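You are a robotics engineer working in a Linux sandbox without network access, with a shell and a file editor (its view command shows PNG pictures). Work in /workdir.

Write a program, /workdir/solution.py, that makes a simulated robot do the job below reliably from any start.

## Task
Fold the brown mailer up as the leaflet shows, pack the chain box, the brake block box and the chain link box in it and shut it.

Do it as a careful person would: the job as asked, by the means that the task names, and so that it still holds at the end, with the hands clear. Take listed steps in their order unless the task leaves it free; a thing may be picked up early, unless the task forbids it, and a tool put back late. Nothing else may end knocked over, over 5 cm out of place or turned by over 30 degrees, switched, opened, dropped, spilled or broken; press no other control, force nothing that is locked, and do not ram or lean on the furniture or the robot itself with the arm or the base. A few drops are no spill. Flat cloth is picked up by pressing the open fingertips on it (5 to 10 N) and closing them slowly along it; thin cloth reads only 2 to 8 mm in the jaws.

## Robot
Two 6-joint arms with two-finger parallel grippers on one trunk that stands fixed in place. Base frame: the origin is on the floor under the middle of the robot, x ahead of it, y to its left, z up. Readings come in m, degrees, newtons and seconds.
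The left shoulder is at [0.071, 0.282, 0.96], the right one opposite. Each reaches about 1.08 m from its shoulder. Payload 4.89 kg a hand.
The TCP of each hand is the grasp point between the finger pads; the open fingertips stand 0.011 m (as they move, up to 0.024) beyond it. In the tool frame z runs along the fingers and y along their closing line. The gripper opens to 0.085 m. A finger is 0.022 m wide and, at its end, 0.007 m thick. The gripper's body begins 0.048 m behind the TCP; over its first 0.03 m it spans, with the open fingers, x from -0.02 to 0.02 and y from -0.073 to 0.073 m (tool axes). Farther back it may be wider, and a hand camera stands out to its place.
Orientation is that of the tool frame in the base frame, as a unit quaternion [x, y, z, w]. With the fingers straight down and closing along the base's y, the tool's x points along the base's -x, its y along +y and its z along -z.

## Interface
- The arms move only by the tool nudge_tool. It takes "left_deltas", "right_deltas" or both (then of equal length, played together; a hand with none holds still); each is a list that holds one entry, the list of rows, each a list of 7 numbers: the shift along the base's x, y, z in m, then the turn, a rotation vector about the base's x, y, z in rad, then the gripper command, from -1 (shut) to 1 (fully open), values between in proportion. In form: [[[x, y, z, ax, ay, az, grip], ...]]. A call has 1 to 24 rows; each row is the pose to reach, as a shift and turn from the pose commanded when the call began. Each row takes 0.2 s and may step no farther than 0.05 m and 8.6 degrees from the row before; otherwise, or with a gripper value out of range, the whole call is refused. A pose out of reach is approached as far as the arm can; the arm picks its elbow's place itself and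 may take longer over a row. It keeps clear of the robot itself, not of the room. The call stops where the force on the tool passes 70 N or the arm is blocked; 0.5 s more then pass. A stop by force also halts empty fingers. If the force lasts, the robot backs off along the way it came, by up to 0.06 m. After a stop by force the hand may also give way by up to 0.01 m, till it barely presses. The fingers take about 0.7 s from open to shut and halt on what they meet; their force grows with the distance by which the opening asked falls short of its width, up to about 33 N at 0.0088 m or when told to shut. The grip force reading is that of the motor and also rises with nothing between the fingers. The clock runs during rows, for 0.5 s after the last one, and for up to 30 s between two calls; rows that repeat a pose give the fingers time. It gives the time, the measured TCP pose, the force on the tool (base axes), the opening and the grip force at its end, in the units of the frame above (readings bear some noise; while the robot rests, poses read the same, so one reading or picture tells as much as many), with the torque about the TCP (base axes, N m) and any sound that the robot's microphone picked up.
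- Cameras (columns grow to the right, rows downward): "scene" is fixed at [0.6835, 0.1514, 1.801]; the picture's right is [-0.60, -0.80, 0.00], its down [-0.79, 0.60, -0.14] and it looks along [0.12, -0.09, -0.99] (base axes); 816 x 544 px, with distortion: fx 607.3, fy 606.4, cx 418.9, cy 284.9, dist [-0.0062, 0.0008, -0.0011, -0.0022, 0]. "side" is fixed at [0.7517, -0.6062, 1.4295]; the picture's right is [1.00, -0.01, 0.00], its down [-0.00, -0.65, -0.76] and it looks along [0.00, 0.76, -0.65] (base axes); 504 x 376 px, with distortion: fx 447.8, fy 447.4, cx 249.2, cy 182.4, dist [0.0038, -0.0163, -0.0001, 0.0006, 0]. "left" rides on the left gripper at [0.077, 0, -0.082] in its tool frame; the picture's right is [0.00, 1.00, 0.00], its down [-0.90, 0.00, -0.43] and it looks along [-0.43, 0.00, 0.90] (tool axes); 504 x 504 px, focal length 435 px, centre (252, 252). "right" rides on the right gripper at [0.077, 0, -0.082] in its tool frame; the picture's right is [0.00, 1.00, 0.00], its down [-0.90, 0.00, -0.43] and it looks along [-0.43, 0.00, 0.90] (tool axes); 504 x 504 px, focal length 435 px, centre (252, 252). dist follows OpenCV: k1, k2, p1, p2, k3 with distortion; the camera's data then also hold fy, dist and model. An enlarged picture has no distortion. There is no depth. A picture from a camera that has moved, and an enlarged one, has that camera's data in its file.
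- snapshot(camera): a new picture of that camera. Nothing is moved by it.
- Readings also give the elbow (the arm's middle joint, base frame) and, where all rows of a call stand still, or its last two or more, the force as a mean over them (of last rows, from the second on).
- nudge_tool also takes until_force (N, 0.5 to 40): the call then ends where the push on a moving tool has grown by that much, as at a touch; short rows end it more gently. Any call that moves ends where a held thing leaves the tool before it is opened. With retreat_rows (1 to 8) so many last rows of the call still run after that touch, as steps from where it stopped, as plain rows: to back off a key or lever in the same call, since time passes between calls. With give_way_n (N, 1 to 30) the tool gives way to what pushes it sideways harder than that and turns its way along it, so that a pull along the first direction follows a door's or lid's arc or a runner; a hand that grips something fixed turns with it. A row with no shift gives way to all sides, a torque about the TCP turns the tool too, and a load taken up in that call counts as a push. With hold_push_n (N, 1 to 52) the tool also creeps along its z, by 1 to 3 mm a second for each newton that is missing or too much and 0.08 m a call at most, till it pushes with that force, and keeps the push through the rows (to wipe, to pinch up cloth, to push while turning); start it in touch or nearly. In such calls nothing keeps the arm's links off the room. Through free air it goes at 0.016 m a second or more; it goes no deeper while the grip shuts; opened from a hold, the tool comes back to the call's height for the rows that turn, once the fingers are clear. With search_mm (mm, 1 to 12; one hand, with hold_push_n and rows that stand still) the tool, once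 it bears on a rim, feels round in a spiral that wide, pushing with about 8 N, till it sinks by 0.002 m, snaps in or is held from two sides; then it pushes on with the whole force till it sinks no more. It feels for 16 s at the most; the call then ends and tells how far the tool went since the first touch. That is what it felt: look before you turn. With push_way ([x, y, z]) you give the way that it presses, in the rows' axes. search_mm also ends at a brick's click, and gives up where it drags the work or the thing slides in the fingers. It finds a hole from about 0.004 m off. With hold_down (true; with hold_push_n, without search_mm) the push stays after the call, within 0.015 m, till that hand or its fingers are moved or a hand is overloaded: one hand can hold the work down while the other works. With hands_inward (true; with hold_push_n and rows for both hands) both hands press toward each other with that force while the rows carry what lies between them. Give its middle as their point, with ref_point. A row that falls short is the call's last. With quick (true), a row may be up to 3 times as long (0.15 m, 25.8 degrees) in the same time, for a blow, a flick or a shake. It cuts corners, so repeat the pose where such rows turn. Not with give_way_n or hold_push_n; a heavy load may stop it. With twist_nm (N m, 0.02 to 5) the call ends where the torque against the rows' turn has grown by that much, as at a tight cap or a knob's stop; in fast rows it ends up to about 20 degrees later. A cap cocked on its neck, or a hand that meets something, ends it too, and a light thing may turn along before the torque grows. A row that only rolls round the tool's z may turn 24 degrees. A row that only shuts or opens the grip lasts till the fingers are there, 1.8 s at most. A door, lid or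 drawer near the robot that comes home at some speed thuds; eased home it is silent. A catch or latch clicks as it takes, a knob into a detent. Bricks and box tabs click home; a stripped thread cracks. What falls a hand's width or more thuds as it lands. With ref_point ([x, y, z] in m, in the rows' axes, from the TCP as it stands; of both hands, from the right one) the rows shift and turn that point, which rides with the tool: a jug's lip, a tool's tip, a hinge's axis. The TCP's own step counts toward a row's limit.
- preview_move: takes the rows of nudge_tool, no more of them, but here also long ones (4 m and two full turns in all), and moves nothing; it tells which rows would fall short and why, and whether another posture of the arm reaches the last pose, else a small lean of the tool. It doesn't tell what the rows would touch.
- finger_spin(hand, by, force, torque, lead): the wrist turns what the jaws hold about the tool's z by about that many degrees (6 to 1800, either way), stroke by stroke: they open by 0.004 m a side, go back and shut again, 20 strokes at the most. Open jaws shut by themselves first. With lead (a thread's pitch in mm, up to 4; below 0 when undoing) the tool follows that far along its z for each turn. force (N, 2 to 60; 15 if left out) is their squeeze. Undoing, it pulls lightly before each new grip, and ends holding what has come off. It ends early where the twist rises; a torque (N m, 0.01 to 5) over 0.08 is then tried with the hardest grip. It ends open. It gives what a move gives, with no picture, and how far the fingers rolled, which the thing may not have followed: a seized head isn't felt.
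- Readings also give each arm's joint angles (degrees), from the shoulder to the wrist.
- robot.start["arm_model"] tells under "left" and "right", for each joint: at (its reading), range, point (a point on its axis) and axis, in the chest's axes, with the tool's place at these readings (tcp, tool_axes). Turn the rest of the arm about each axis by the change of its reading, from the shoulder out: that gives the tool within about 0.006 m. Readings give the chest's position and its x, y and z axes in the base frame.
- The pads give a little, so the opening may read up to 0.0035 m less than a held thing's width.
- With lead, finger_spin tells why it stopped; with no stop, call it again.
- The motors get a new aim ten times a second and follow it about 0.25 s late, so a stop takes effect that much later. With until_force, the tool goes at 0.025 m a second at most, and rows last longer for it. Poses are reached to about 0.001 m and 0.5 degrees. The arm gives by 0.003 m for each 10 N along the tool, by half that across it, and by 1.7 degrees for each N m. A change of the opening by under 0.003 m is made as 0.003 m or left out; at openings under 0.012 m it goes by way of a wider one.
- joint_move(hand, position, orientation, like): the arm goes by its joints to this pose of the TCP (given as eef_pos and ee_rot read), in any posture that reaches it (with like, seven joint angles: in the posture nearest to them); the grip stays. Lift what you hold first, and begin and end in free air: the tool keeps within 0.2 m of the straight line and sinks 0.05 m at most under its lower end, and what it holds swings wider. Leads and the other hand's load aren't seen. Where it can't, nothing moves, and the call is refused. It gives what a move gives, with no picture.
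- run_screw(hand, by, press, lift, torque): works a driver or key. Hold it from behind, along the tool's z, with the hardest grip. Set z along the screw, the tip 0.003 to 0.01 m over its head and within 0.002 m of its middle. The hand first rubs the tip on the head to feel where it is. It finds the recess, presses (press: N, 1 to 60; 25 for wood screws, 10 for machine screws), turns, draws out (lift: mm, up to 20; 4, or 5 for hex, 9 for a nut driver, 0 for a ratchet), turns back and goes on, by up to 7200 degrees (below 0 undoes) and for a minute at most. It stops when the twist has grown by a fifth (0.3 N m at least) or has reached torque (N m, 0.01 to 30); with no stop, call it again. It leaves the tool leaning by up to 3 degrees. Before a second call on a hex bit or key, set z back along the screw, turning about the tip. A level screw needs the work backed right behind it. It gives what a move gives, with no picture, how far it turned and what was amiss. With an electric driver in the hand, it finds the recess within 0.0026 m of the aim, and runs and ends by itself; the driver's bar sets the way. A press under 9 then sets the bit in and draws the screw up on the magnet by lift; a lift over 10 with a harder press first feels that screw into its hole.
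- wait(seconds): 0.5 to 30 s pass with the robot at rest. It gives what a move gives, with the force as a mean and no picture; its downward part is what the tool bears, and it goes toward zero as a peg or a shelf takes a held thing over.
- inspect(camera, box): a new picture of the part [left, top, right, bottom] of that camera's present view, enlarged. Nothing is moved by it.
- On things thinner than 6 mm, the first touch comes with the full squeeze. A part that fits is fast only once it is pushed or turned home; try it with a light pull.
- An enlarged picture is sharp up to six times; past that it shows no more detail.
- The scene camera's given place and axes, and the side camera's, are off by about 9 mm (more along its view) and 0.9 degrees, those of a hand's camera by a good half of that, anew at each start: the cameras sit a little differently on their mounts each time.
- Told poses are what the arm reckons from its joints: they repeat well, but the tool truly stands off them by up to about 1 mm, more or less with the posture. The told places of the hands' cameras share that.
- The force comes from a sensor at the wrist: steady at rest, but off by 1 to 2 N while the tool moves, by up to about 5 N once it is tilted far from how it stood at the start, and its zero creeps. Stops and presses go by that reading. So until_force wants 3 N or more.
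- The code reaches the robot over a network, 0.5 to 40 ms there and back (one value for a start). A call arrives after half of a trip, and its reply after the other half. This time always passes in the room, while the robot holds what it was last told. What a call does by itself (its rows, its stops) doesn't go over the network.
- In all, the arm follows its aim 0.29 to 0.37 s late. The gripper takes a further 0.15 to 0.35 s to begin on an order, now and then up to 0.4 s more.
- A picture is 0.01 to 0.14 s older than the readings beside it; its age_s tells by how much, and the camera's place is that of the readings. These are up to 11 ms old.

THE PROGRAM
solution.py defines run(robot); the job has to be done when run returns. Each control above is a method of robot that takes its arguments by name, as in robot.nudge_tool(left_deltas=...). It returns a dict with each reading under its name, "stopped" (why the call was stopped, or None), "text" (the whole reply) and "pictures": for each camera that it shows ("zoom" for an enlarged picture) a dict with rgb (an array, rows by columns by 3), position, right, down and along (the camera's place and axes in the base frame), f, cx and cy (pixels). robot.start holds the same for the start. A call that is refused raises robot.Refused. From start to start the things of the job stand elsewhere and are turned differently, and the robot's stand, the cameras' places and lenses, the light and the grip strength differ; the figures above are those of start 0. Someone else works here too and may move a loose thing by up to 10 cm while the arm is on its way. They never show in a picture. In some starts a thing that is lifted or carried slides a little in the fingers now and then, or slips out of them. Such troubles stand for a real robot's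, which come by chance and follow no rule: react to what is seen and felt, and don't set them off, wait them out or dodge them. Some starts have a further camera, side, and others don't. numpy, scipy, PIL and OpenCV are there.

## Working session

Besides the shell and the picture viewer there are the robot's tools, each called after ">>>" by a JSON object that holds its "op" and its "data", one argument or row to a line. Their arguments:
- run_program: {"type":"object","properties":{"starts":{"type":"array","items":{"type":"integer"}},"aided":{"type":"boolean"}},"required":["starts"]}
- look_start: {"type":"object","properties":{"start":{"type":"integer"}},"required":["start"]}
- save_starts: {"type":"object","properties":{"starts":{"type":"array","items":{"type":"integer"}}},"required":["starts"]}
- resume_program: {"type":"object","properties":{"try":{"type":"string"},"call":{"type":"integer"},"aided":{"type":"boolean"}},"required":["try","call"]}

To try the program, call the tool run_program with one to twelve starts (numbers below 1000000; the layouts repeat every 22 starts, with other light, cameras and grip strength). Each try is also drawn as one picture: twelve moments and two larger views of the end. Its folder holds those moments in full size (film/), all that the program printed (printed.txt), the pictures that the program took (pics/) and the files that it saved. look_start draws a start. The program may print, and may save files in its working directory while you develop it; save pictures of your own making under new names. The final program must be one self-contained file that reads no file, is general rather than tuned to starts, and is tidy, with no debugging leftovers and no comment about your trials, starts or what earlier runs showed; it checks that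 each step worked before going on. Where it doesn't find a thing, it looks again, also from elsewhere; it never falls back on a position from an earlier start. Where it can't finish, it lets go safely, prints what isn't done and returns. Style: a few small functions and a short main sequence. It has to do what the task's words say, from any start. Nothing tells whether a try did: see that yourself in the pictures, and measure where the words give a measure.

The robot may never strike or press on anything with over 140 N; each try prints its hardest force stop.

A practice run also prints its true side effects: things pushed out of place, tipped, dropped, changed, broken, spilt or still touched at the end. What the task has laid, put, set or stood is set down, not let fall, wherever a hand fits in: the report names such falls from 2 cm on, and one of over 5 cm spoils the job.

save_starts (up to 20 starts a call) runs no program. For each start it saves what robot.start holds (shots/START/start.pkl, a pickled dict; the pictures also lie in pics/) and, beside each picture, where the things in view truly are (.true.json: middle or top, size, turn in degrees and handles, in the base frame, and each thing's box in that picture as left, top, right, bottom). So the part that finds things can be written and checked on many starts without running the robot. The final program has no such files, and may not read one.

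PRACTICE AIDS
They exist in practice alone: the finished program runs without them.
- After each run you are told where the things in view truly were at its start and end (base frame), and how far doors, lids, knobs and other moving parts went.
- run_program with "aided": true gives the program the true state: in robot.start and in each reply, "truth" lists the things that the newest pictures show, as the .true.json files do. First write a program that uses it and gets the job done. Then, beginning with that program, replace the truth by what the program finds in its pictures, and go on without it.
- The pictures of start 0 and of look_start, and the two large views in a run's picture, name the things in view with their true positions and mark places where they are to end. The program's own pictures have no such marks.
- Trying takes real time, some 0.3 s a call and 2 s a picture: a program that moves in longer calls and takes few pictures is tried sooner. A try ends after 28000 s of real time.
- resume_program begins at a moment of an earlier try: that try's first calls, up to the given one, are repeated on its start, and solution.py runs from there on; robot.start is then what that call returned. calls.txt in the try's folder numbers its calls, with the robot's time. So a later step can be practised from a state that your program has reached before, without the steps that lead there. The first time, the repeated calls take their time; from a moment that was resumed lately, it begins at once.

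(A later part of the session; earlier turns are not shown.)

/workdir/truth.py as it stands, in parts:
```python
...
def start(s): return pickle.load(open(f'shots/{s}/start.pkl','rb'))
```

View /workdir/tmp/m0.jpg

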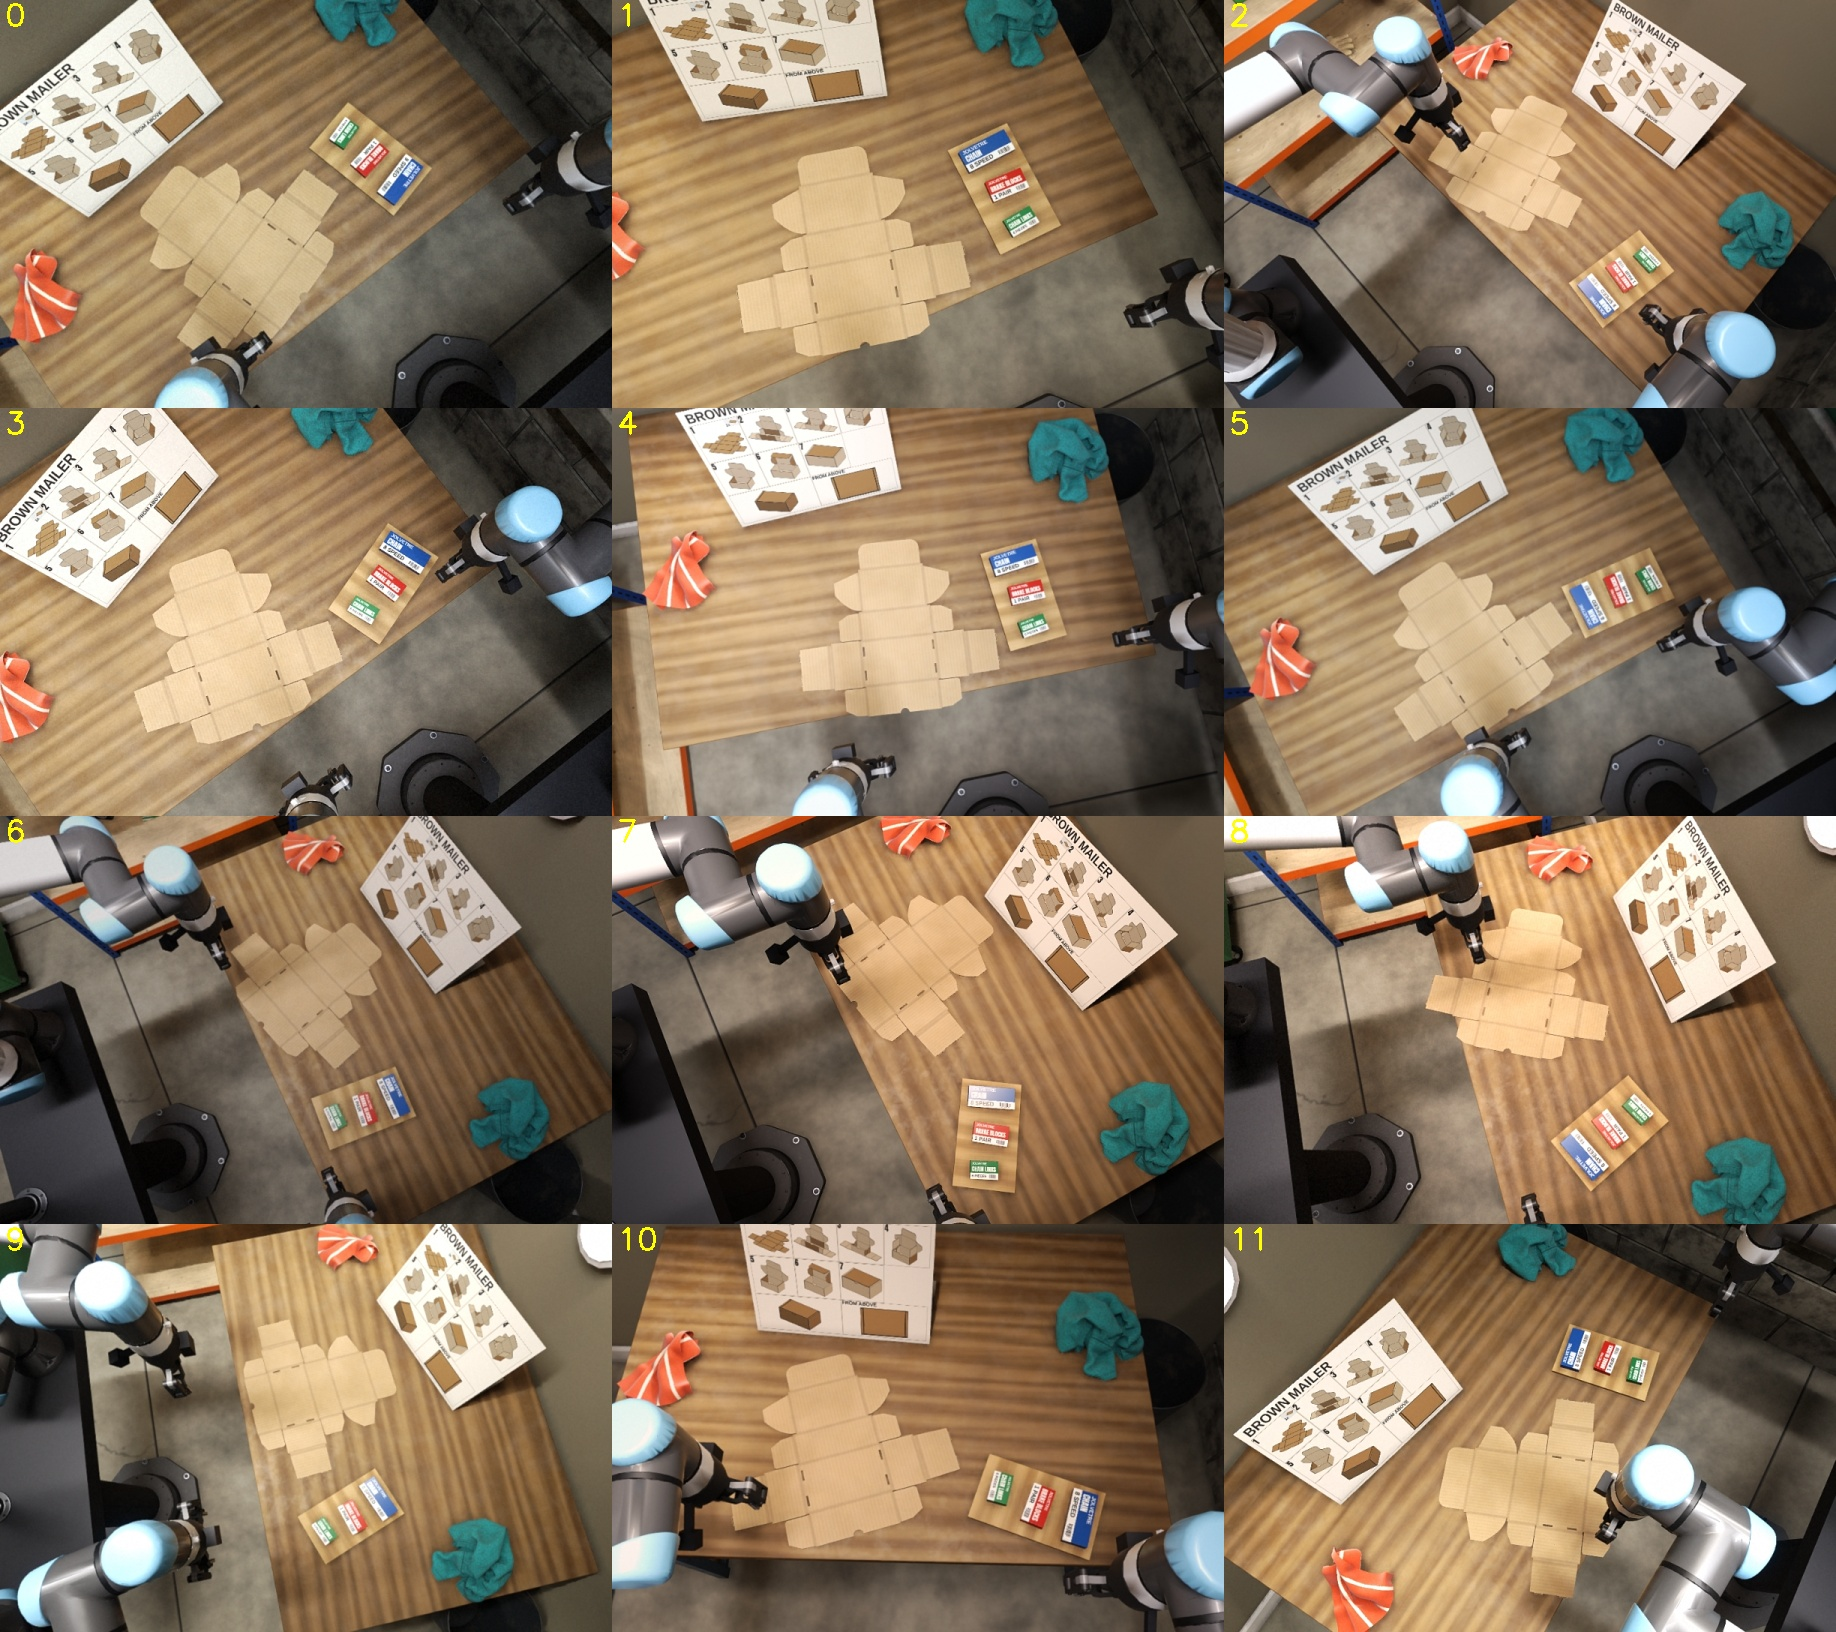

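View /workdir/tmp/m1.jpg

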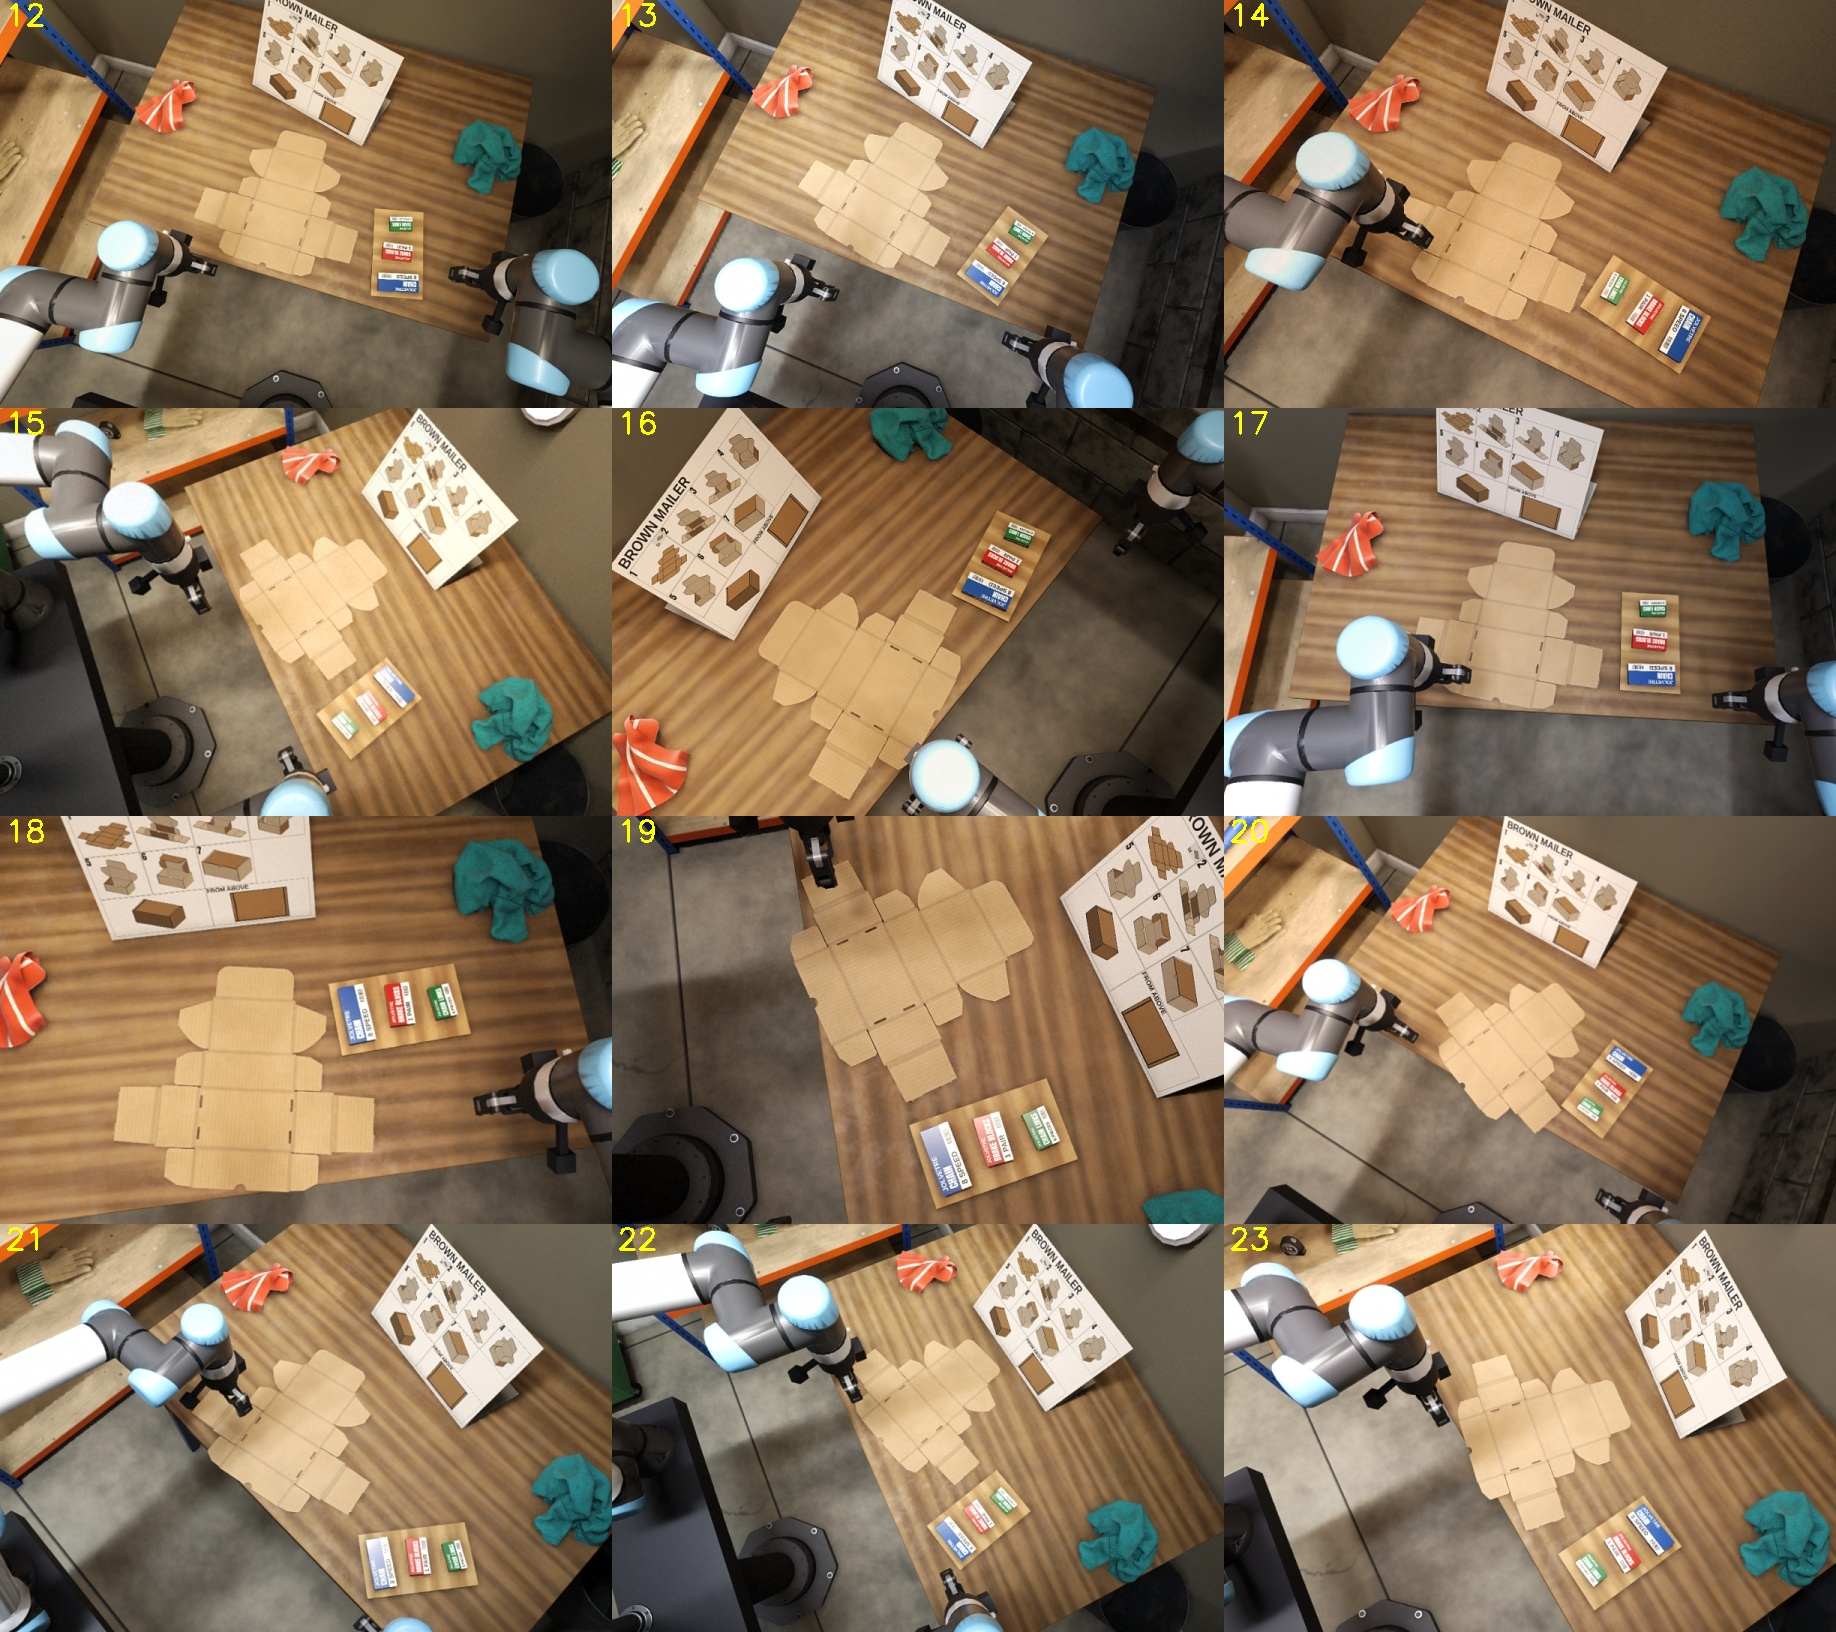

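```bash
cd /workdir && cat > solution.py <<'E'
import numpy as np, cv2, pickle
from scipy.spatial.transform import Rotation as Rot
def run(robot):
    print([m for m in dir(robot) if not m.startswith('_')])
    print(robot.start.get('truth'))
    # look at leaflet with left hand
    R=Rot.from_euler('y',-25,degrees=True)*Rot.from_quat([0,1,0,0])
    r=robot.joint_move(hand='left',position=[0.92,0.25,1.08],orientation=list(R.as_quat()))
    print(r['text'])
    r=robot.snapshot(camera='left')
    r=robot.inspect(camera='left',box=[0,0,504,504])
    for b in ([0,0,150,150],[120,0,270,150],[0,120,150,270],[120,100,300,280]):
        r=robot.inspect(camera='scene',box=b)
    R=Rot.from_euler('y',25.4,degrees=True)*Rot.from_quat([0,1,0,0])
    r=robot.joint_move(hand='left',position=[0.88,0.24,1.2],orientation=list(R.as_quat()))
    r=robot.snapshot(camera='left')
    print(r.get('truth'))
    for b in ([0,0,252,252],[252,0,504,252],[0,252,252,504],[252,252,504,504],[126,126,378,378]):
        r=robot.inspect(camera='left',box=b)
    r=robot.joint_move(hand='left',position=[0.55,0.4,1.1],orientation=[0,1,0,0])
    for b in ([0,0,150,150],[120,0,270,150],[0,120,150,270],[120,100,300,280]):
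        r=robot.inspect(camera='scene',box=b)
    r=robot.nudge_tool(left_deltas=[[[0,0,0.01,0,0,0,1]]])
    print(r['text'], list(r['pictures']), r.keys())
    print(r.get('truth'))
E
```

```text
(no output)
```

>>> {"op": "run_program", "data": {
  "starts": [0],
  "aided": true
}}

```text
start 0: the program crashed; ended at 3 s after 8 calls; force stops 0; side effects: none; picture: runs/003_start0/film.png
truly, at the start (base frame, m): brown mailer middle [0.781, 0.225, 0.741], turned -74.0 degrees; chain box middle [0.736, -0.157, 0.758], turned 105.0 degrees; brown mailer inside top [0.785, 0.226, 0.743], turned -74.0 degrees; brake block box middle [0.82, -0.133, 0.758], turned 100.0 degrees; chain link box middle [0.905, -0.123, 0.757], turned 107.0 degrees; brown mailer left front ear middle [0.662, 0.311, 0.741], turned to -0.0 degrees (shut 90.0, open 0.0); brown mailer left outer wall middle [0.745, 0.35, 0.741], turned to -0.0 degrees (shut 90.0, open 0.0); brown mailer left wall top middle [0.734, 0.389, 0.741], turned to 0.0 degrees (shut 90.0, open 0.0); brown mailer left inner wall middle [0.724, 0.426, 0.741], turned to 0.0 degrees (shut 90.0, open 0.0); brown mailer front wall middle [0.692, 0.2, 0.741], turned to 0.0 degrees (shut 90.0, open 0.0); brown mailer left back ear middle [0.838, 0.361, 0.741], turned to 0.0 degrees (shut 90.0, open 0.0); brown mailer back wall middle [0.871, 0.251, 0.741], turned to -0.0 degrees (shut 90.0, open 0.0); brown mailer right front ear middle [0.725, 0.089, 0.741], turned to -0.0 degrees (shut 90.0, open 0.0); brown mailer left lid wing middle [0.928, 0.381, 0.741], turned to 0.0 degrees (shut 90.0, open 0.0); brown mailer right outer wall middle [0.817, 0.1, 0.741], turned to -0.0 degrees (shut 90.0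, open 0.0); order board middle [0.821, -0.138, 0.744], turned 103.0 degrees
truly, at the end (base frame, m): brown mailer middle [0.781, 0.225, 0.741], turned -74.0 degrees; chain box middle [0.736, -0.157, 0.758], turned 105.0 degrees; brown mailer inside top [0.785, 0.226, 0.743], turned -74.0 degrees; brake block box middle [0.82, -0.133, 0.758], turned 100.0 degrees; chain link box middle [0.905, -0.123, 0.757], turned 107.0 degrees; brown mailer lid middle [0.959, 0.276, 0.741], turned to -0.0 degrees (shut 90.0, open 0.0); brown mailer back wall middle [0.871, 0.251, 0.741], turned to -0.0 degrees (shut 90.0, open 0.0); brown mailer right lid wing middle [0.988, 0.171, 0.741], turned to 0.0 degrees (shut 90.0, open 0.0); brown mailer right back ear middle [0.901, 0.14, 0.741], turned to 0.0 degrees (shut 90.0, open 0.0); brown mailer left lid wing middle [0.928, 0.381, 0.741], turned to 0.0 degrees (shut 90.0, open 0.0); brown mailer tuck flap middle [1.043, 0.301, 0.741], turned to -0.0 degrees (shut 90.0, open 0.0); brown mailer left back ear middle [0.838, 0.361, 0.741], turned to 0.0 degrees (shut 90.0, open 0.0); brown mailer right outer wall middle [0.817, 0.1, 0.741], turned to -0.0 degrees (shut 90.0, open 0.0); brown mailer left outer wall middle [0.745, 0.35, 0.741], turned to -0.0 degrees (shut 90.0, open 0.0); mailer leaflet middle [1.229, 0.277, 0.873], turned -85.0 degrees; brown mailer right wall top middle [0.828, 0.062, 0.741], turned to 0.0 degrees (shut 90.0, open 0.0)
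truly, parts that move: brown mailer left front ear turns from 90 (shut) to 0 (open) degrees: -0 at the start, -0 to -0 on the way, -0 at the end; brown mailer left outer wall turns from 90 (shut) to 0 (open) degrees: -0 at the start, -0 to -0 on the way, -0 at the end; brown mailer left wall top turns from 90 (shut) to 0 (open) degrees: 0 at the start, 0 to 0 on the way, 0 at the end; brown mailer left inner wall turns from 90 (shut) to 0 (open) degrees: 0 at the start, 0 to 0 on the way, 0 at the end; brown mailer front wall turns from 90 (shut) to 0 (open) degrees: 0 at the start, 0 to 0 on the way, 0 at the end; brown mailer left back ear turns from 90 (shut) to 0 (open) degrees: 0 at the start, 0 to 0 on the way, 0 at the end; brown mailer back wall turns from 90 (shut) to 0 (open) degrees: -0 at the start, -0 to -0 on the way, -0 at the end; brown mailer right front ear turns from 90 (shut) to 0 (open) degrees: -0 at the start, -0 to -0 on the way, -0 at the end
}, {'name': 'brown mailer left back ear', 'centre': [0.838, 0.361, 0.741], 'handles': [[0.829, 0.379, 0.741]], 'moves': 'turns', 'axis': [0.96, 0.28, 0.0], 'pivot': [0.847, 0.338, 0.741], 'now': 0.0, 'shut_open': [90.0, 0.0]}, {'name': 'brown mailer back wall', 'centre': [0.871, 0.251, 0.741], 'moves': 'turns', 'axis': [0.28, -0.96, 0.0], 'pivot': [0.836, 0.241, 0.741], 'now': -0.0, 'shut_open': [90.0, 0.0]}, {'name': 'brown mailer right front ear', 'centre': [0.725, 0.089, 0.741], 'handles': [[0.734, 0.072, 0.741]], 'moves': 'turns', 'axis': [-0.96, -0.28, 0.0], 'pivot': [0.716, 0.113, 0.741], 'now': -0.0, 'shut_open': [90.0, 0.0]}, {'name': 'brown mailer left lid wing', 'centre': [0.928, 0.381, 0.741], 'handles': [[0.93, 0.412, 0.741]], 'moves': 'turns', 'axis': [0.96, 0.28, 0.0], 'pivot': [0.934, 0.355,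 0.741], 'now': 0.0, 'shut_open': [90.0, 0.0]}, {'name': 'brown mailer right outer wall', 'centre': [0.817, 0.1, 0.741], 'moves': 'turns', 'axis': [-0.96, -0.28, 0.0], 'pivot': [0.807, 0.136, 0.741], 'now': -0.0, 'shut_open': [90.0, 0.0]}, {'name': 'order board', 'centre': [0.821, -0.138, 0.744], 'size': [0.15, 0.26, 0.009], 'yaw': 103.0, 'tilt': 0, 'foot_top_z': [0.74, 0.749]}]
time: 2.4
left_eef_pos: [0.92, 0.2507, 1.0805]
left_ee_rot: [0.0, 0.976, -0.001, 0.217]
left_ft_force: [1.1, -0.3, 0.1]
left_torque: [-0.01, 0.13, 0.06]
left_opening: 0.0852
left_grip_force: 0.0
left_joint angles: [2.6, 41.6, 0.0, 51.4, 118.1, 91.0, 2.4]
left_elbow: [0.3419, 0.4001, 1.2779]
right_eef_pos: [0.578, -0.2306, 1.0757]
right_ee_rot: [0.001, 1.0, 0.0, -0.001]
right_ft_force: [0.3, -0.3, 0.0]
right_torque: [0.04, 0.05, 0.01]
right_opening: 0.0852
right_grip_force: 0.1
right_joint angles: [6.0, 6.6, 0.0, 92.8, 99.3, 90.0, 6.1]
right_elbow: [0.1079, -0.4081, 1.382]
chest position: [0.0, 0.0001, 0.9599]
chest axes: [[1.0, 0.0, 0.0], [0.0, 1.0, 0.0], [0.0, 0.0, 1.0]]
Traceback (most recent call last):
  File "solution.py", line 15, in run
    r=robot.joint_move(hand='left',position=[0.88,0.24,1.2],orientation=list(R.as_quat()))
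Refused: it found no way there; nothing moved
```

```bash
cd /workdir && ls -R runs/003_start0; head -c 600 runs/003_start0/printed.txt; cat runs/003_start0/calls.txt
```

```text
runs/003_start0:
calls.txt
film
film.png
pics
printed.txt
solution.py

runs/003_start0/film:
00_0s.png
01_0s.png
02_0s.png
03_0s.png
04_0s.png
05_0s.png
06_3s.png
07_3s.png
08_3s.png
09_3s.png
10_3s.png
11_3s.png

runs/003_start0/pics:
000_left.json
000_left.png
000_right.json
000_right.png
000_scene.json
000_scene.png
000_side.json
000_side.png
002_left.json
002_left.png
003_zoom.json
003_zoom.png
004_zoom.json
004_zoom.png
005_zoom.json
005_zoom.png
006_zoom.json
006_zoom.png
007_zoom.json
007_zoom.png
['Refused', 'start']
[{'name': 'brown mailer', 'centre': [0.781, 0.225, 0.741], 'size': [0.186, 0.113, 0.003], 'yaw': -74.0, 'tilt': 0, 'foot_top_z': [0.74, 0.743]}, {'name': 'chain box', 'centre': [0.736, -0.157, 0.758], 'size': [0.115, 0.052, 0.018], 'yaw': 105.0, 'tilt': 0, 'foot_top_z': [0.749, 0.767]}, {'name': 'brown mailer inside', 'top': [0.785, 0.226, 0.743], 'size': [0.142, 0.086], 'yaw': -74.0}, {'name': 'brake block box', 'centre': [0.82, -0.133, 0.758], 'size': [0.085, 0.048, 0.018], 'yaw': 100.0, 'tilt': 0, 'foot_top_z': [0.749, 0.767]}, {'name': 'chain link box', 'centre': [0.901 2.4 s joint_move
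2 2.5 s snapshot
3 2.5 s inspect
4 2.5 s inspect
5 2.5 s inspect
6 2.6 s inspect
7 2.6 s inspect
```

View /workdir/runs/003_start0/film.png

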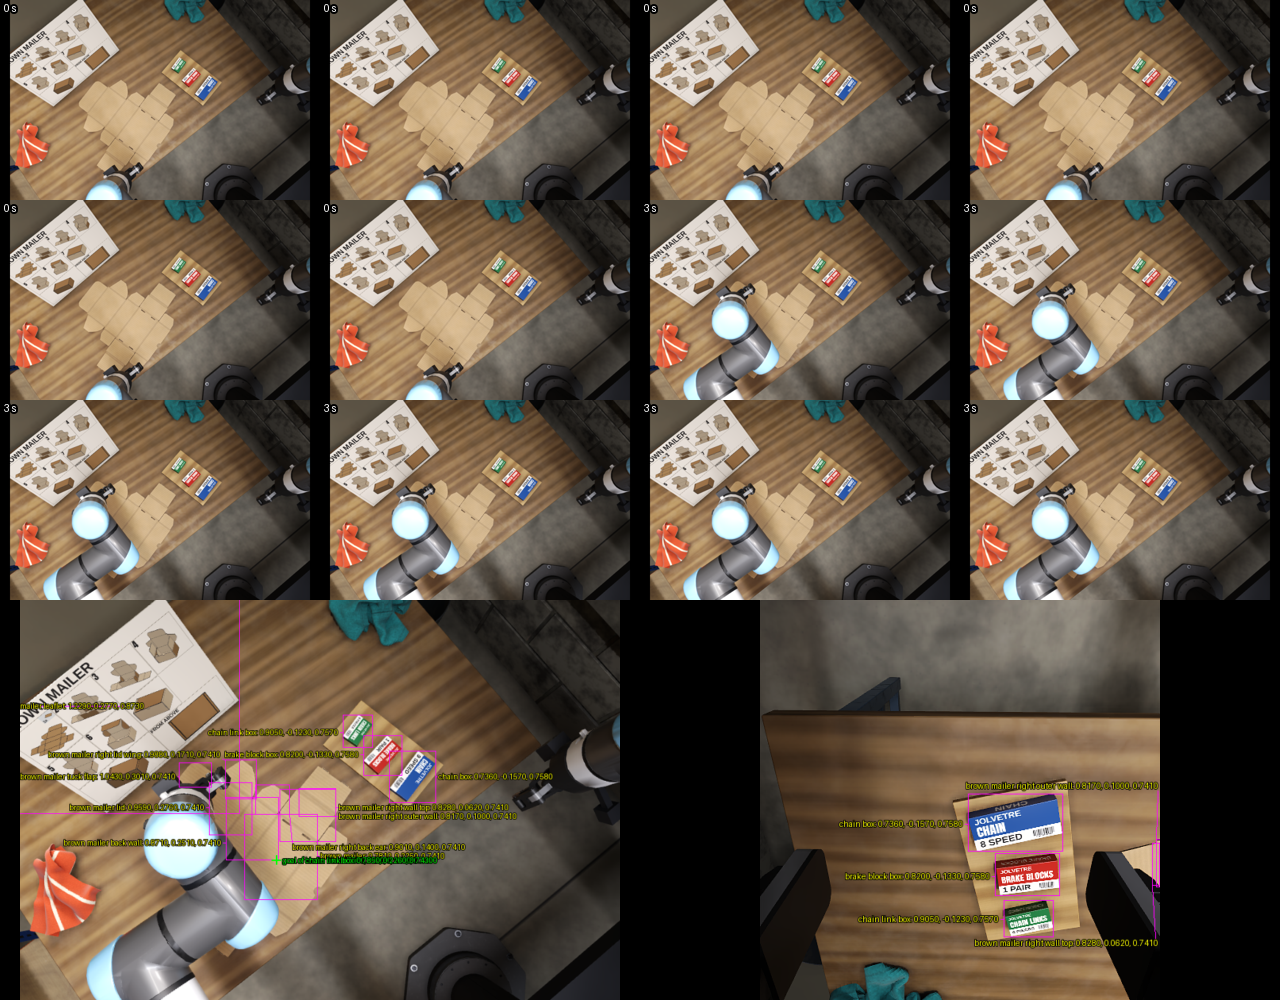

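```bash
cd /workdir && python -c "
import cv2,numpy as np
ims=[cv2.imread(f'runs/003_start0/pics/00{i}_zoom.png') for i in range(3,8)]
print([i.shape for i in ims])
cv2.imwrite('tmp/a.png',cv2.rotate(ims[0],cv2.ROTATE_180))
ims=[cv2.resize(i,(700,700)) for i in ims[1:]]
cv2.imwrite('tmp/b.jpg',np.vstack([np.hstack(ims[:2]),np.hstack(ims[2:])]))
"; cat runs/003_start0/pics/004_zoom.json
```

```text
[(504, 504, 3), (542, 816, 3), (542, 816, 3), (542, 816, 3), (542, 816, 3)]
{"position": [0.6835, 0.1514, 1.801], "right": [-0.6043, -0.7968, 0.0], "down": [-0.7884, 0.5979, -0.1445], "along": [0.1151, -0.0873, -0.9895], "f": 2190.7, "cx": 1564.7, "cy": 1027.7, "age_s": 0.103}
```

View /workdir/tmp/a.png

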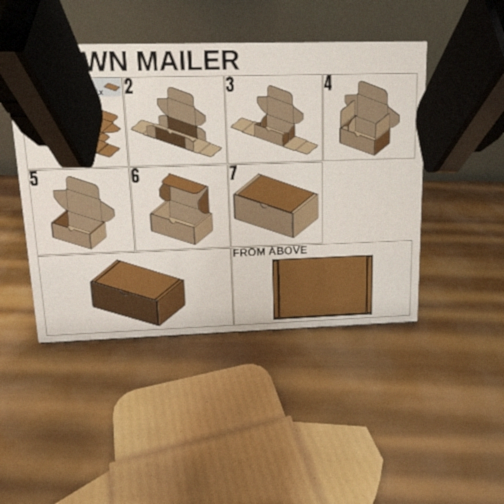

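View /workdir/tmp/b.jpg

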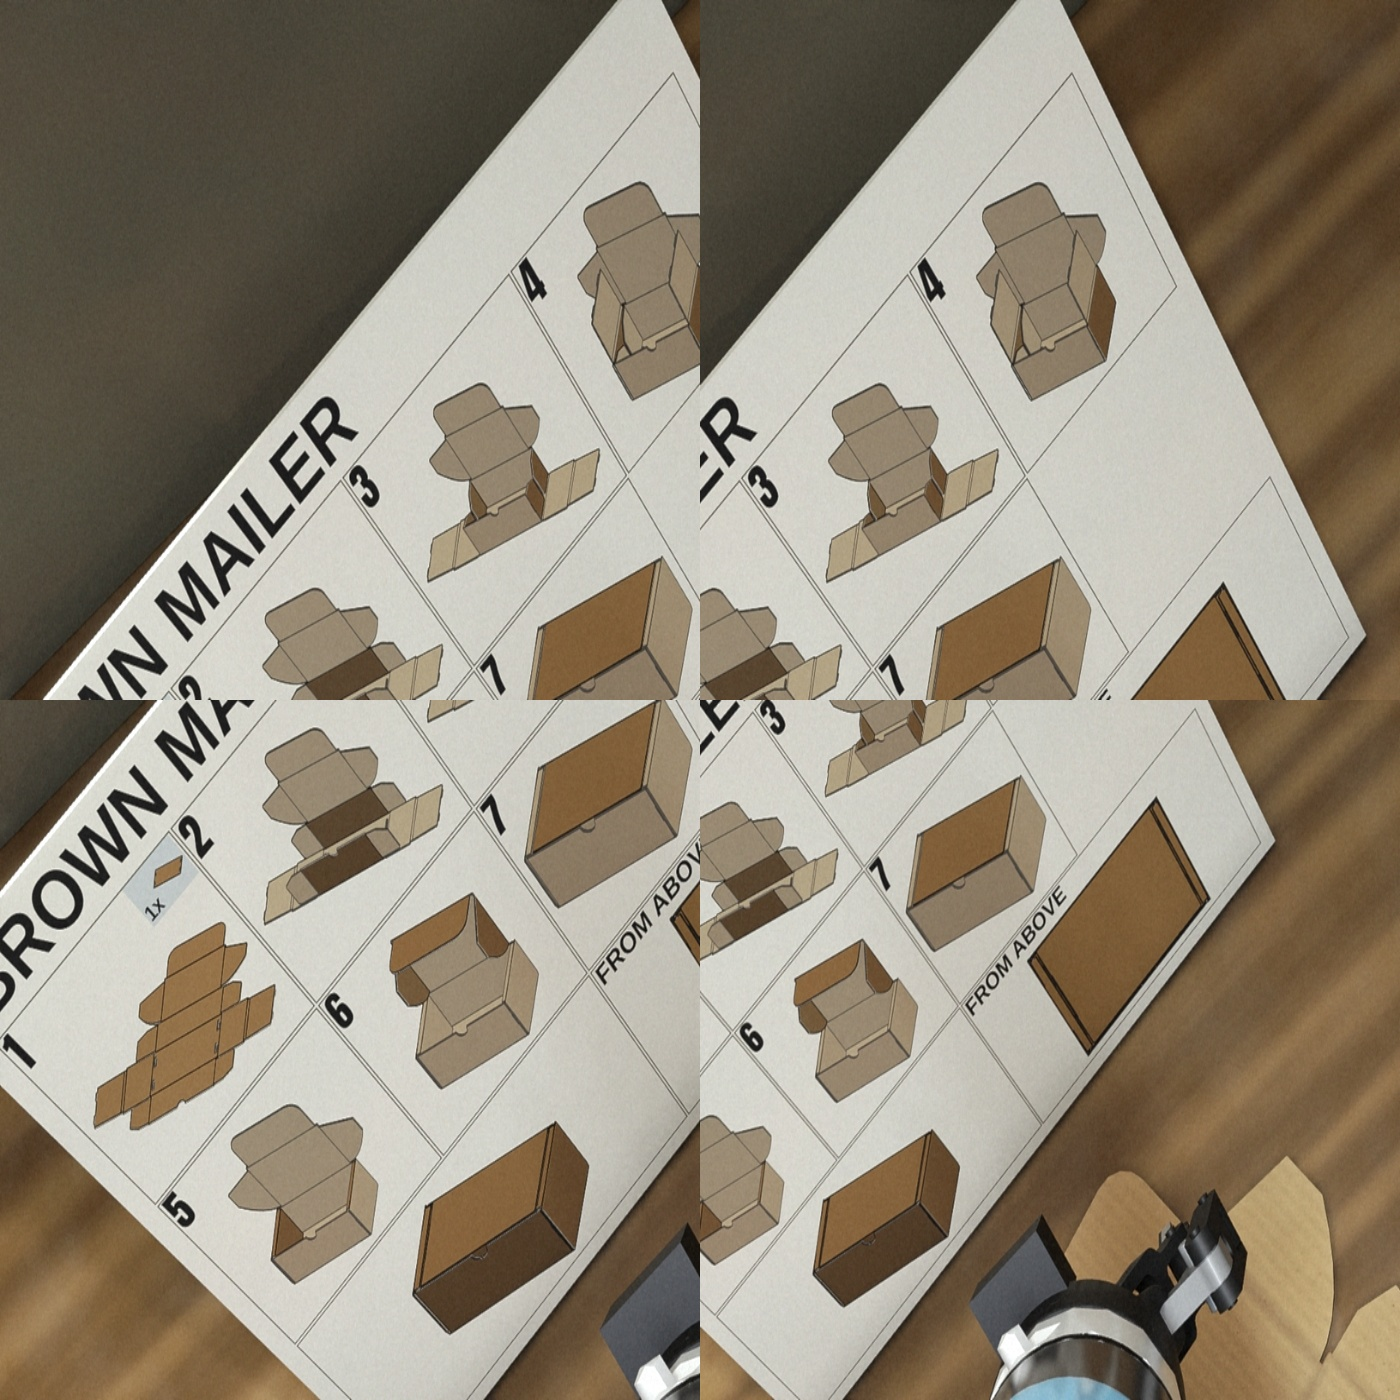

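```bash
cd /workdir && cat > solution.py <<'E'
import numpy as np, cv2, pickle, time
from scipy.spatial.transform import Rotation as Rot
def run(robot):
    c=robot.start['pictures']['side']
    al=np.array(c['along']); ri=np.array(c['right']); dn=np.array(c['down'])
    p=np.array(c['position'])+0.62*al+0.03*ri
    for xa in (-al,-dn):
        R=Rot.from_matrix(np.c_[xa,np.cross(ri,xa),ri])
        r=robot.joint_move(hand='right',position=list(p),orientation=list(R.as_quat()))
        print(r['right_eef_pos'],r['right_ee_rot'],r['right_joint angles'])
        for g in (1,0.3,-0.4,-1):
            t=time.time()
            r=robot.nudge_tool(right_deltas=[[[0,0,0,0,0,0,g]]*4])
            print(g,r['right_opening'],r['right_eef_pos'],r['right_ee_rot'],list(r['pictures']),time.time()-t)
            r=robot.inspect(camera='side',box=[140,117,316,248])
        r=robot.snapshot(camera='side')
    r=robot.joint_move(hand='right',position=[0.55,-0.3,1.1],orientation=[0,1,0,0])
    r=robot.joint_move(hand='left',position=[0.45,0.4,1.1],orientation=[0,1,0,0])
    for b in ([150,200,480,480],[170,210,350,330],[300,210,480,330],[170,300,350,420],[220,370,400,490],[300,310,480,430]):
        r=robot.inspect(camera='scene',box=b)
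    r=robot.preview_move(left_deltas=[[[0.1,-0.2,0,0,0,0,1],[0.1,-0.4,0,0,0,0,1],[0.1,-0.5,0,0,0,0,1],[0.1,-0.55,0,0,0,0,1],[0.1,-0.6,0,0,0,0,1],[0.1,-0.7,0,0,0,0,1]]])
    print({k:v for k,v in r.items() if k not in('truth','pictures')})
E
```

```text
(no output)
```

>>> {"op": "run_program", "data": {
  "starts": [0],
  "aided": true
}}

```text
start 0: the program ran to its end; ended at 29 s after 29 calls; force stops 0; side effects: none; picture: runs/004_start0/film.png
truly, at the start (base frame, m): brown mailer middle [0.781, 0.225, 0.741], turned -74.0 degrees; chain box middle [0.736, -0.157, 0.758], turned 105.0 degrees; brown mailer inside top [0.785, 0.226, 0.743], turned -74.0 degrees; brake block box middle [0.82, -0.133, 0.758], turned 100.0 degrees; chain link box middle [0.905, -0.123, 0.757], turned 107.0 degrees; brown mailer left front ear middle [0.662, 0.311, 0.741], turned to -0.0 degrees (shut 90.0, open 0.0); brown mailer left outer wall middle [0.745, 0.35, 0.741], turned to -0.0 degrees (shut 90.0, open 0.0); brown mailer left wall top middle [0.734, 0.389, 0.741], turned to 0.0 degrees (shut 90.0, open 0.0); brown mailer left inner wall middle [0.724, 0.426, 0.741], turned to 0.0 degrees (shut 90.0, open 0.0); brown mailer front wall middle [0.692, 0.2, 0.741], turned to 0.0 degrees (shut 90.0, open 0.0); brown mailer left back ear middle [0.838, 0.361, 0.741], turned to 0.0 degrees (shut 90.0, open 0.0); brown mailer back wall middle [0.871, 0.251, 0.741], turned to -0.0 degrees (shut 90.0, open 0.0); brown mailer right front ear middle [0.725, 0.089, 0.741], turned to -0.0 degrees (shut 90.0, open 0.0); brown mailer left lid wing middle [0.928, 0.381, 0.741], turned to 0.0 degrees (shut 90.0, open 0.0); brown mailer right outer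 wall middle [0.817, 0.1, 0.741], turned to -0.0 degrees (shut 90.0, open 0.0); order board middle [0.821, -0.138, 0.744], turned 103.0 degrees
truly, at the end (base frame, m): brown mailer middle [0.781, 0.225, 0.741], turned -74.0 degrees; chain box middle [0.736, -0.157, 0.758], turned 105.0 degrees; brown mailer inside top [0.785, 0.226, 0.743], turned -74.0 degrees; brake block box middle [0.82, -0.133, 0.758], turned 100.0 degrees; chain link box middle [0.905, -0.123, 0.757], turned 107.0 degrees; brown mailer left front ear middle [0.662, 0.311, 0.741], turned to -0.0 degrees (shut 90.0, open 0.0)
truly, parts that move: brown mailer left front ear turns from 90 (shut) to 0 (open) degrees: -0 at the start, -0 to -0 on the way, -0 at the end; brown mailer left outer wall turns from 90 (shut) to 0 (open) degrees: -0 at the start, -0 to -0 on the way, -0 at the end; brown mailer left wall top turns from 90 (shut) to 0 (open) degrees: 0 at the start, 0 to 0 on the way, 0 at the end; brown mailer left inner wall turns from 90 (shut) to 0 (open) degrees: 0 at the start, 0 to 0 on the way, 0 at the end; brown mailer front wall turns from 90 (shut) to 0 (open) degrees: 0 at the start, 0 to 0 on the way, 0 at the end; brown mailer left back ear turns from 90 (shut) to 0 (open) degrees: 0 at the start, 0 to 0 on the way, 0 at the end; brown mailer back wall turns from 90 (shut) to 0 (open) degrees: -0 at the start, -0 to -0 on the way, -0 at the end; brown mailer right front ear turns from 90 (shut) to 0 (open) degrees: -0 at the start, -0 to -0 on the way, -0 at the end
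[0.7846, -0.1378, 1.024] [0.641, -0.296, 0.645, -0.293] [16.6, 29.6, 0.0, 92.2, 32.0, -107.1, 49.1]
1 0.0852 [0.7846, -0.1378, 1.0239] [0.641, -0.295, 0.645, -0.292] [] 0.6906352043151855
0.3 0.0552 [0.7846, -0.1378, 1.0239] [0.641, -0.295, 0.645, -0.292] [] 0.9641506671905518
-0.4 0.0252 [0.7846, -0.1378, 1.0239] [0.641, -0.295, 0.645, -0.292] [] 0.9784860610961914
-1 0.0 [0.7846, -0.1378, 1.0239] [0.641, -0.295, 0.645, -0.292] [] 1.1517629623413086
[0.7846, -0.1377, 1.0242] [0.663, 0.245, 0.662, 0.249] [16.6, 29.6, 0.0, 92.1, 31.7, -106.9, -40.9]
1 0.0852 [0.7846, -0.1377, 1.0242] [0.663, 0.245, 0.662, 0.248] [] 1.215080738067627
0.3 0.0552 [0.7846, -0.1377, 1.0242] [0.663, 0.245, 0.662, 0.248] [] 1.317509651184082
-0.4 0.0252 [0.7846, -0.1377, 1.0242] [0.663, 0.245, 0.662, 0.248] [] 0.9541077613830566
-1 0.0 [0.7846, -0.1377, 1.0242] [0.663, 0.245, 0.662, 0.248] [] 1.0735082626342773
{'stopped': None, 'text': 'left hand would fall short: row 6 (row 6: the arm would meet the other arm; short by 0.083 m and 0.0 degrees; no clear posture reaches the last pose from here; it does with the tool turned by [-30.0, 0.0, 0.0] degrees about the base axes)', 'left hand would fall short': 'row 6 (row 6: the arm would meet the other arm; short by 0.083 m and 0.0 degrees; no clear posture reaches the last pose from here; it does with the tool turned by [-30.0, 0.0, 0.0] degrees about the base axes)'}
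```

```bash
cd /workdir && ls runs/004_start0/pics | grep png; cat > rect.py <<'E'
import numpy as np, cv2, json
def load(f):
    c=json.load(open(f.replace('.png','.json'))); c['bgr']=cv2.imread(f); return c
def proj(c,P):
    d=P-np.array(c['position']); z=d@np.array(c['along'])
    return np.stack([c['cx']+c['f']*(d@np.array(c['right']))/z, c['cy']+c.get('fy',c['f'])*(d@np.array(c['down']))/z],-1)
def rect(c,o,a,b,ar,br,s,grid=10):
    u=np.arange(ar[0],ar[1],1/s); v=np.arange(br[0],br[1],1/s)
    P=np.array(o)+u[None,:,None]*np.array(a)/1000+v[:,None,None]*np.array(b)/1000
    q=proj(c,P).astype(np.float32)
    im=cv2.remap(c['bgr'],q[...,0]-.5,q[...,1]-.5,cv2.INTER_LINEAR)
    im=(255*(im/255.)**0.6).astype(np.uint8)
    ov=im.copy()
    for x in range(int(np.ceil(ar[0]/grid))*grid,int(ar[1]),grid):
        X=int((x-ar[0])*s); cv2.line(ov,(X,0),(X,9999),(255,255,0),1); 
    for y in range(int(np.ceil(br[0]/grid))*grid,int(br[1]),grid):
        Y=int((y-br[0])*s); cv2.line(ov,(0,Y),(9999,Y),(255,255,0),1)
    im=cv2.addWeighted(im,.75,ov,.25,0)
    for x in range(int(np.ceil(ar[0]/grid))*grid,int(ar[1]),grid):
        if x%(2*grid)==0: cv2.putText(im,str(x),(int((x-ar[0])*s),12),0,.4,(0,0,255),1)
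    for y in range(int(np.ceil(br[0]/grid))*grid,int(br[1]),grid):
        if y%(2*grid)==0: cv2.putText(im,str(y),(0,int((y-br[0])*s)),0,.4,(0,0,255),1)
    return im
E
python -c "
from rect import *
from scipy.spatial.transform import Rotation as Rot
p=[0.7846,-0.1378,1.024]
R=Rot.from_quat([0.641, -0.295, 0.645, -0.292]).as_matrix()
R2=Rot.from_quat([0.663, 0.245, 0.662, 0.248]).as_matrix()
d='runs/004_start0/pics/'
A=[rect(load(d+f'{i:03d}_zoom.png'),p,R[:,2],R[:,1],(-165,40),(-85,85),3.4) for i in (3,5,7,9)]
B=[rect(load(d+f'{i:03d}_zoom.png'),p,R2[:,2],R2[:,0],(-165,40),(-70,100),3.4) for i in (13,19)]
cv2.imwrite('tmp/a.jpg',np.vstack([np.hstack(A[:2]),np.hstack(A[2:]),np.hstack(B)]))
"
```

```text
000_left.png
000_right.png
000_scene.png
000_side.png
004_zoom.png
006_zoom.png
008_zoom.png
011_zoom.png
012_side.png
015_zoom.png
018_zoom.png
020_zoom.png
023_zoom.png
024_side.png
028_zoom.png
029_zoom.png
030_zoom.png
031_zoom.png
032_zoom.png
033_zoom.pngTraceback (most recent call last):
  File "<string>", line 8, in <module>
    A=[rect(load(d+f'{i:03d}_zoom.png'),p,R[:,2],R[:,1],(-165,40),(-85,85),3.4) for i in (3,5,7,9)]
            ~~~~^^^^^^^^^^^^^^^^^^^^^^^
  File "/workdir/rect.py", line 3, in load
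    c=json.load(open(f.replace('.png','.json'))); c['bgr']=cv2.imread(f); return c
                ~~~~^^^^^^^^^^^^^^^^^^^^^^^^^^^
FileNotFoundError: [Errno 2] No such file or directory: 'runs/004_start0/pics/003_zoom.json'
```

View /workdir/tmp/a.jpg

```text
The path /workdir/tmp/a.jpg does not exist. Please provide a valid path.
```

```bash
cd /workdir && python -c "
from rect import *
from scipy.spatial.transform import Rotation as Rot
p=[0.7846,-0.1378,1.024]
R=Rot.from_quat([0.641, -0.295, 0.645, -0.292]).as_matrix()
R2=Rot.from_quat([0.663, 0.245, 0.662, 0.248]).as_matrix()
d='runs/004_start0/pics/'
A=[rect(load(d+f'{i:03d}_zoom.png'),p,R[:,2],R[:,1],(-165,40),(-85,85),3.4) for i in (4,6,8,11)]
B=[rect(load(d+f'{i:03d}_zoom.png'),p,R2[:,2],R2[:,0],(-165,40),(-70,100),3.4) for i in (15,23)]
cv2.imwrite('tmp/a.jpg',np.vstack([np.hstack(A[:2]),np.hstack(A[2:]),np.hstack(B)]))
y=np.radians(15.9)
im=rect(load(d+'028_zoom.png'),[0.781,0.225,0.743],[-np.sin(y),np.cos(y),0],[np.cos(y),np.sin(y),0],(-280,280),(-160,330),2.6,20)
cv2.imwrite('tmp/b.jpg',im)
"
```

```text
(no output)
```

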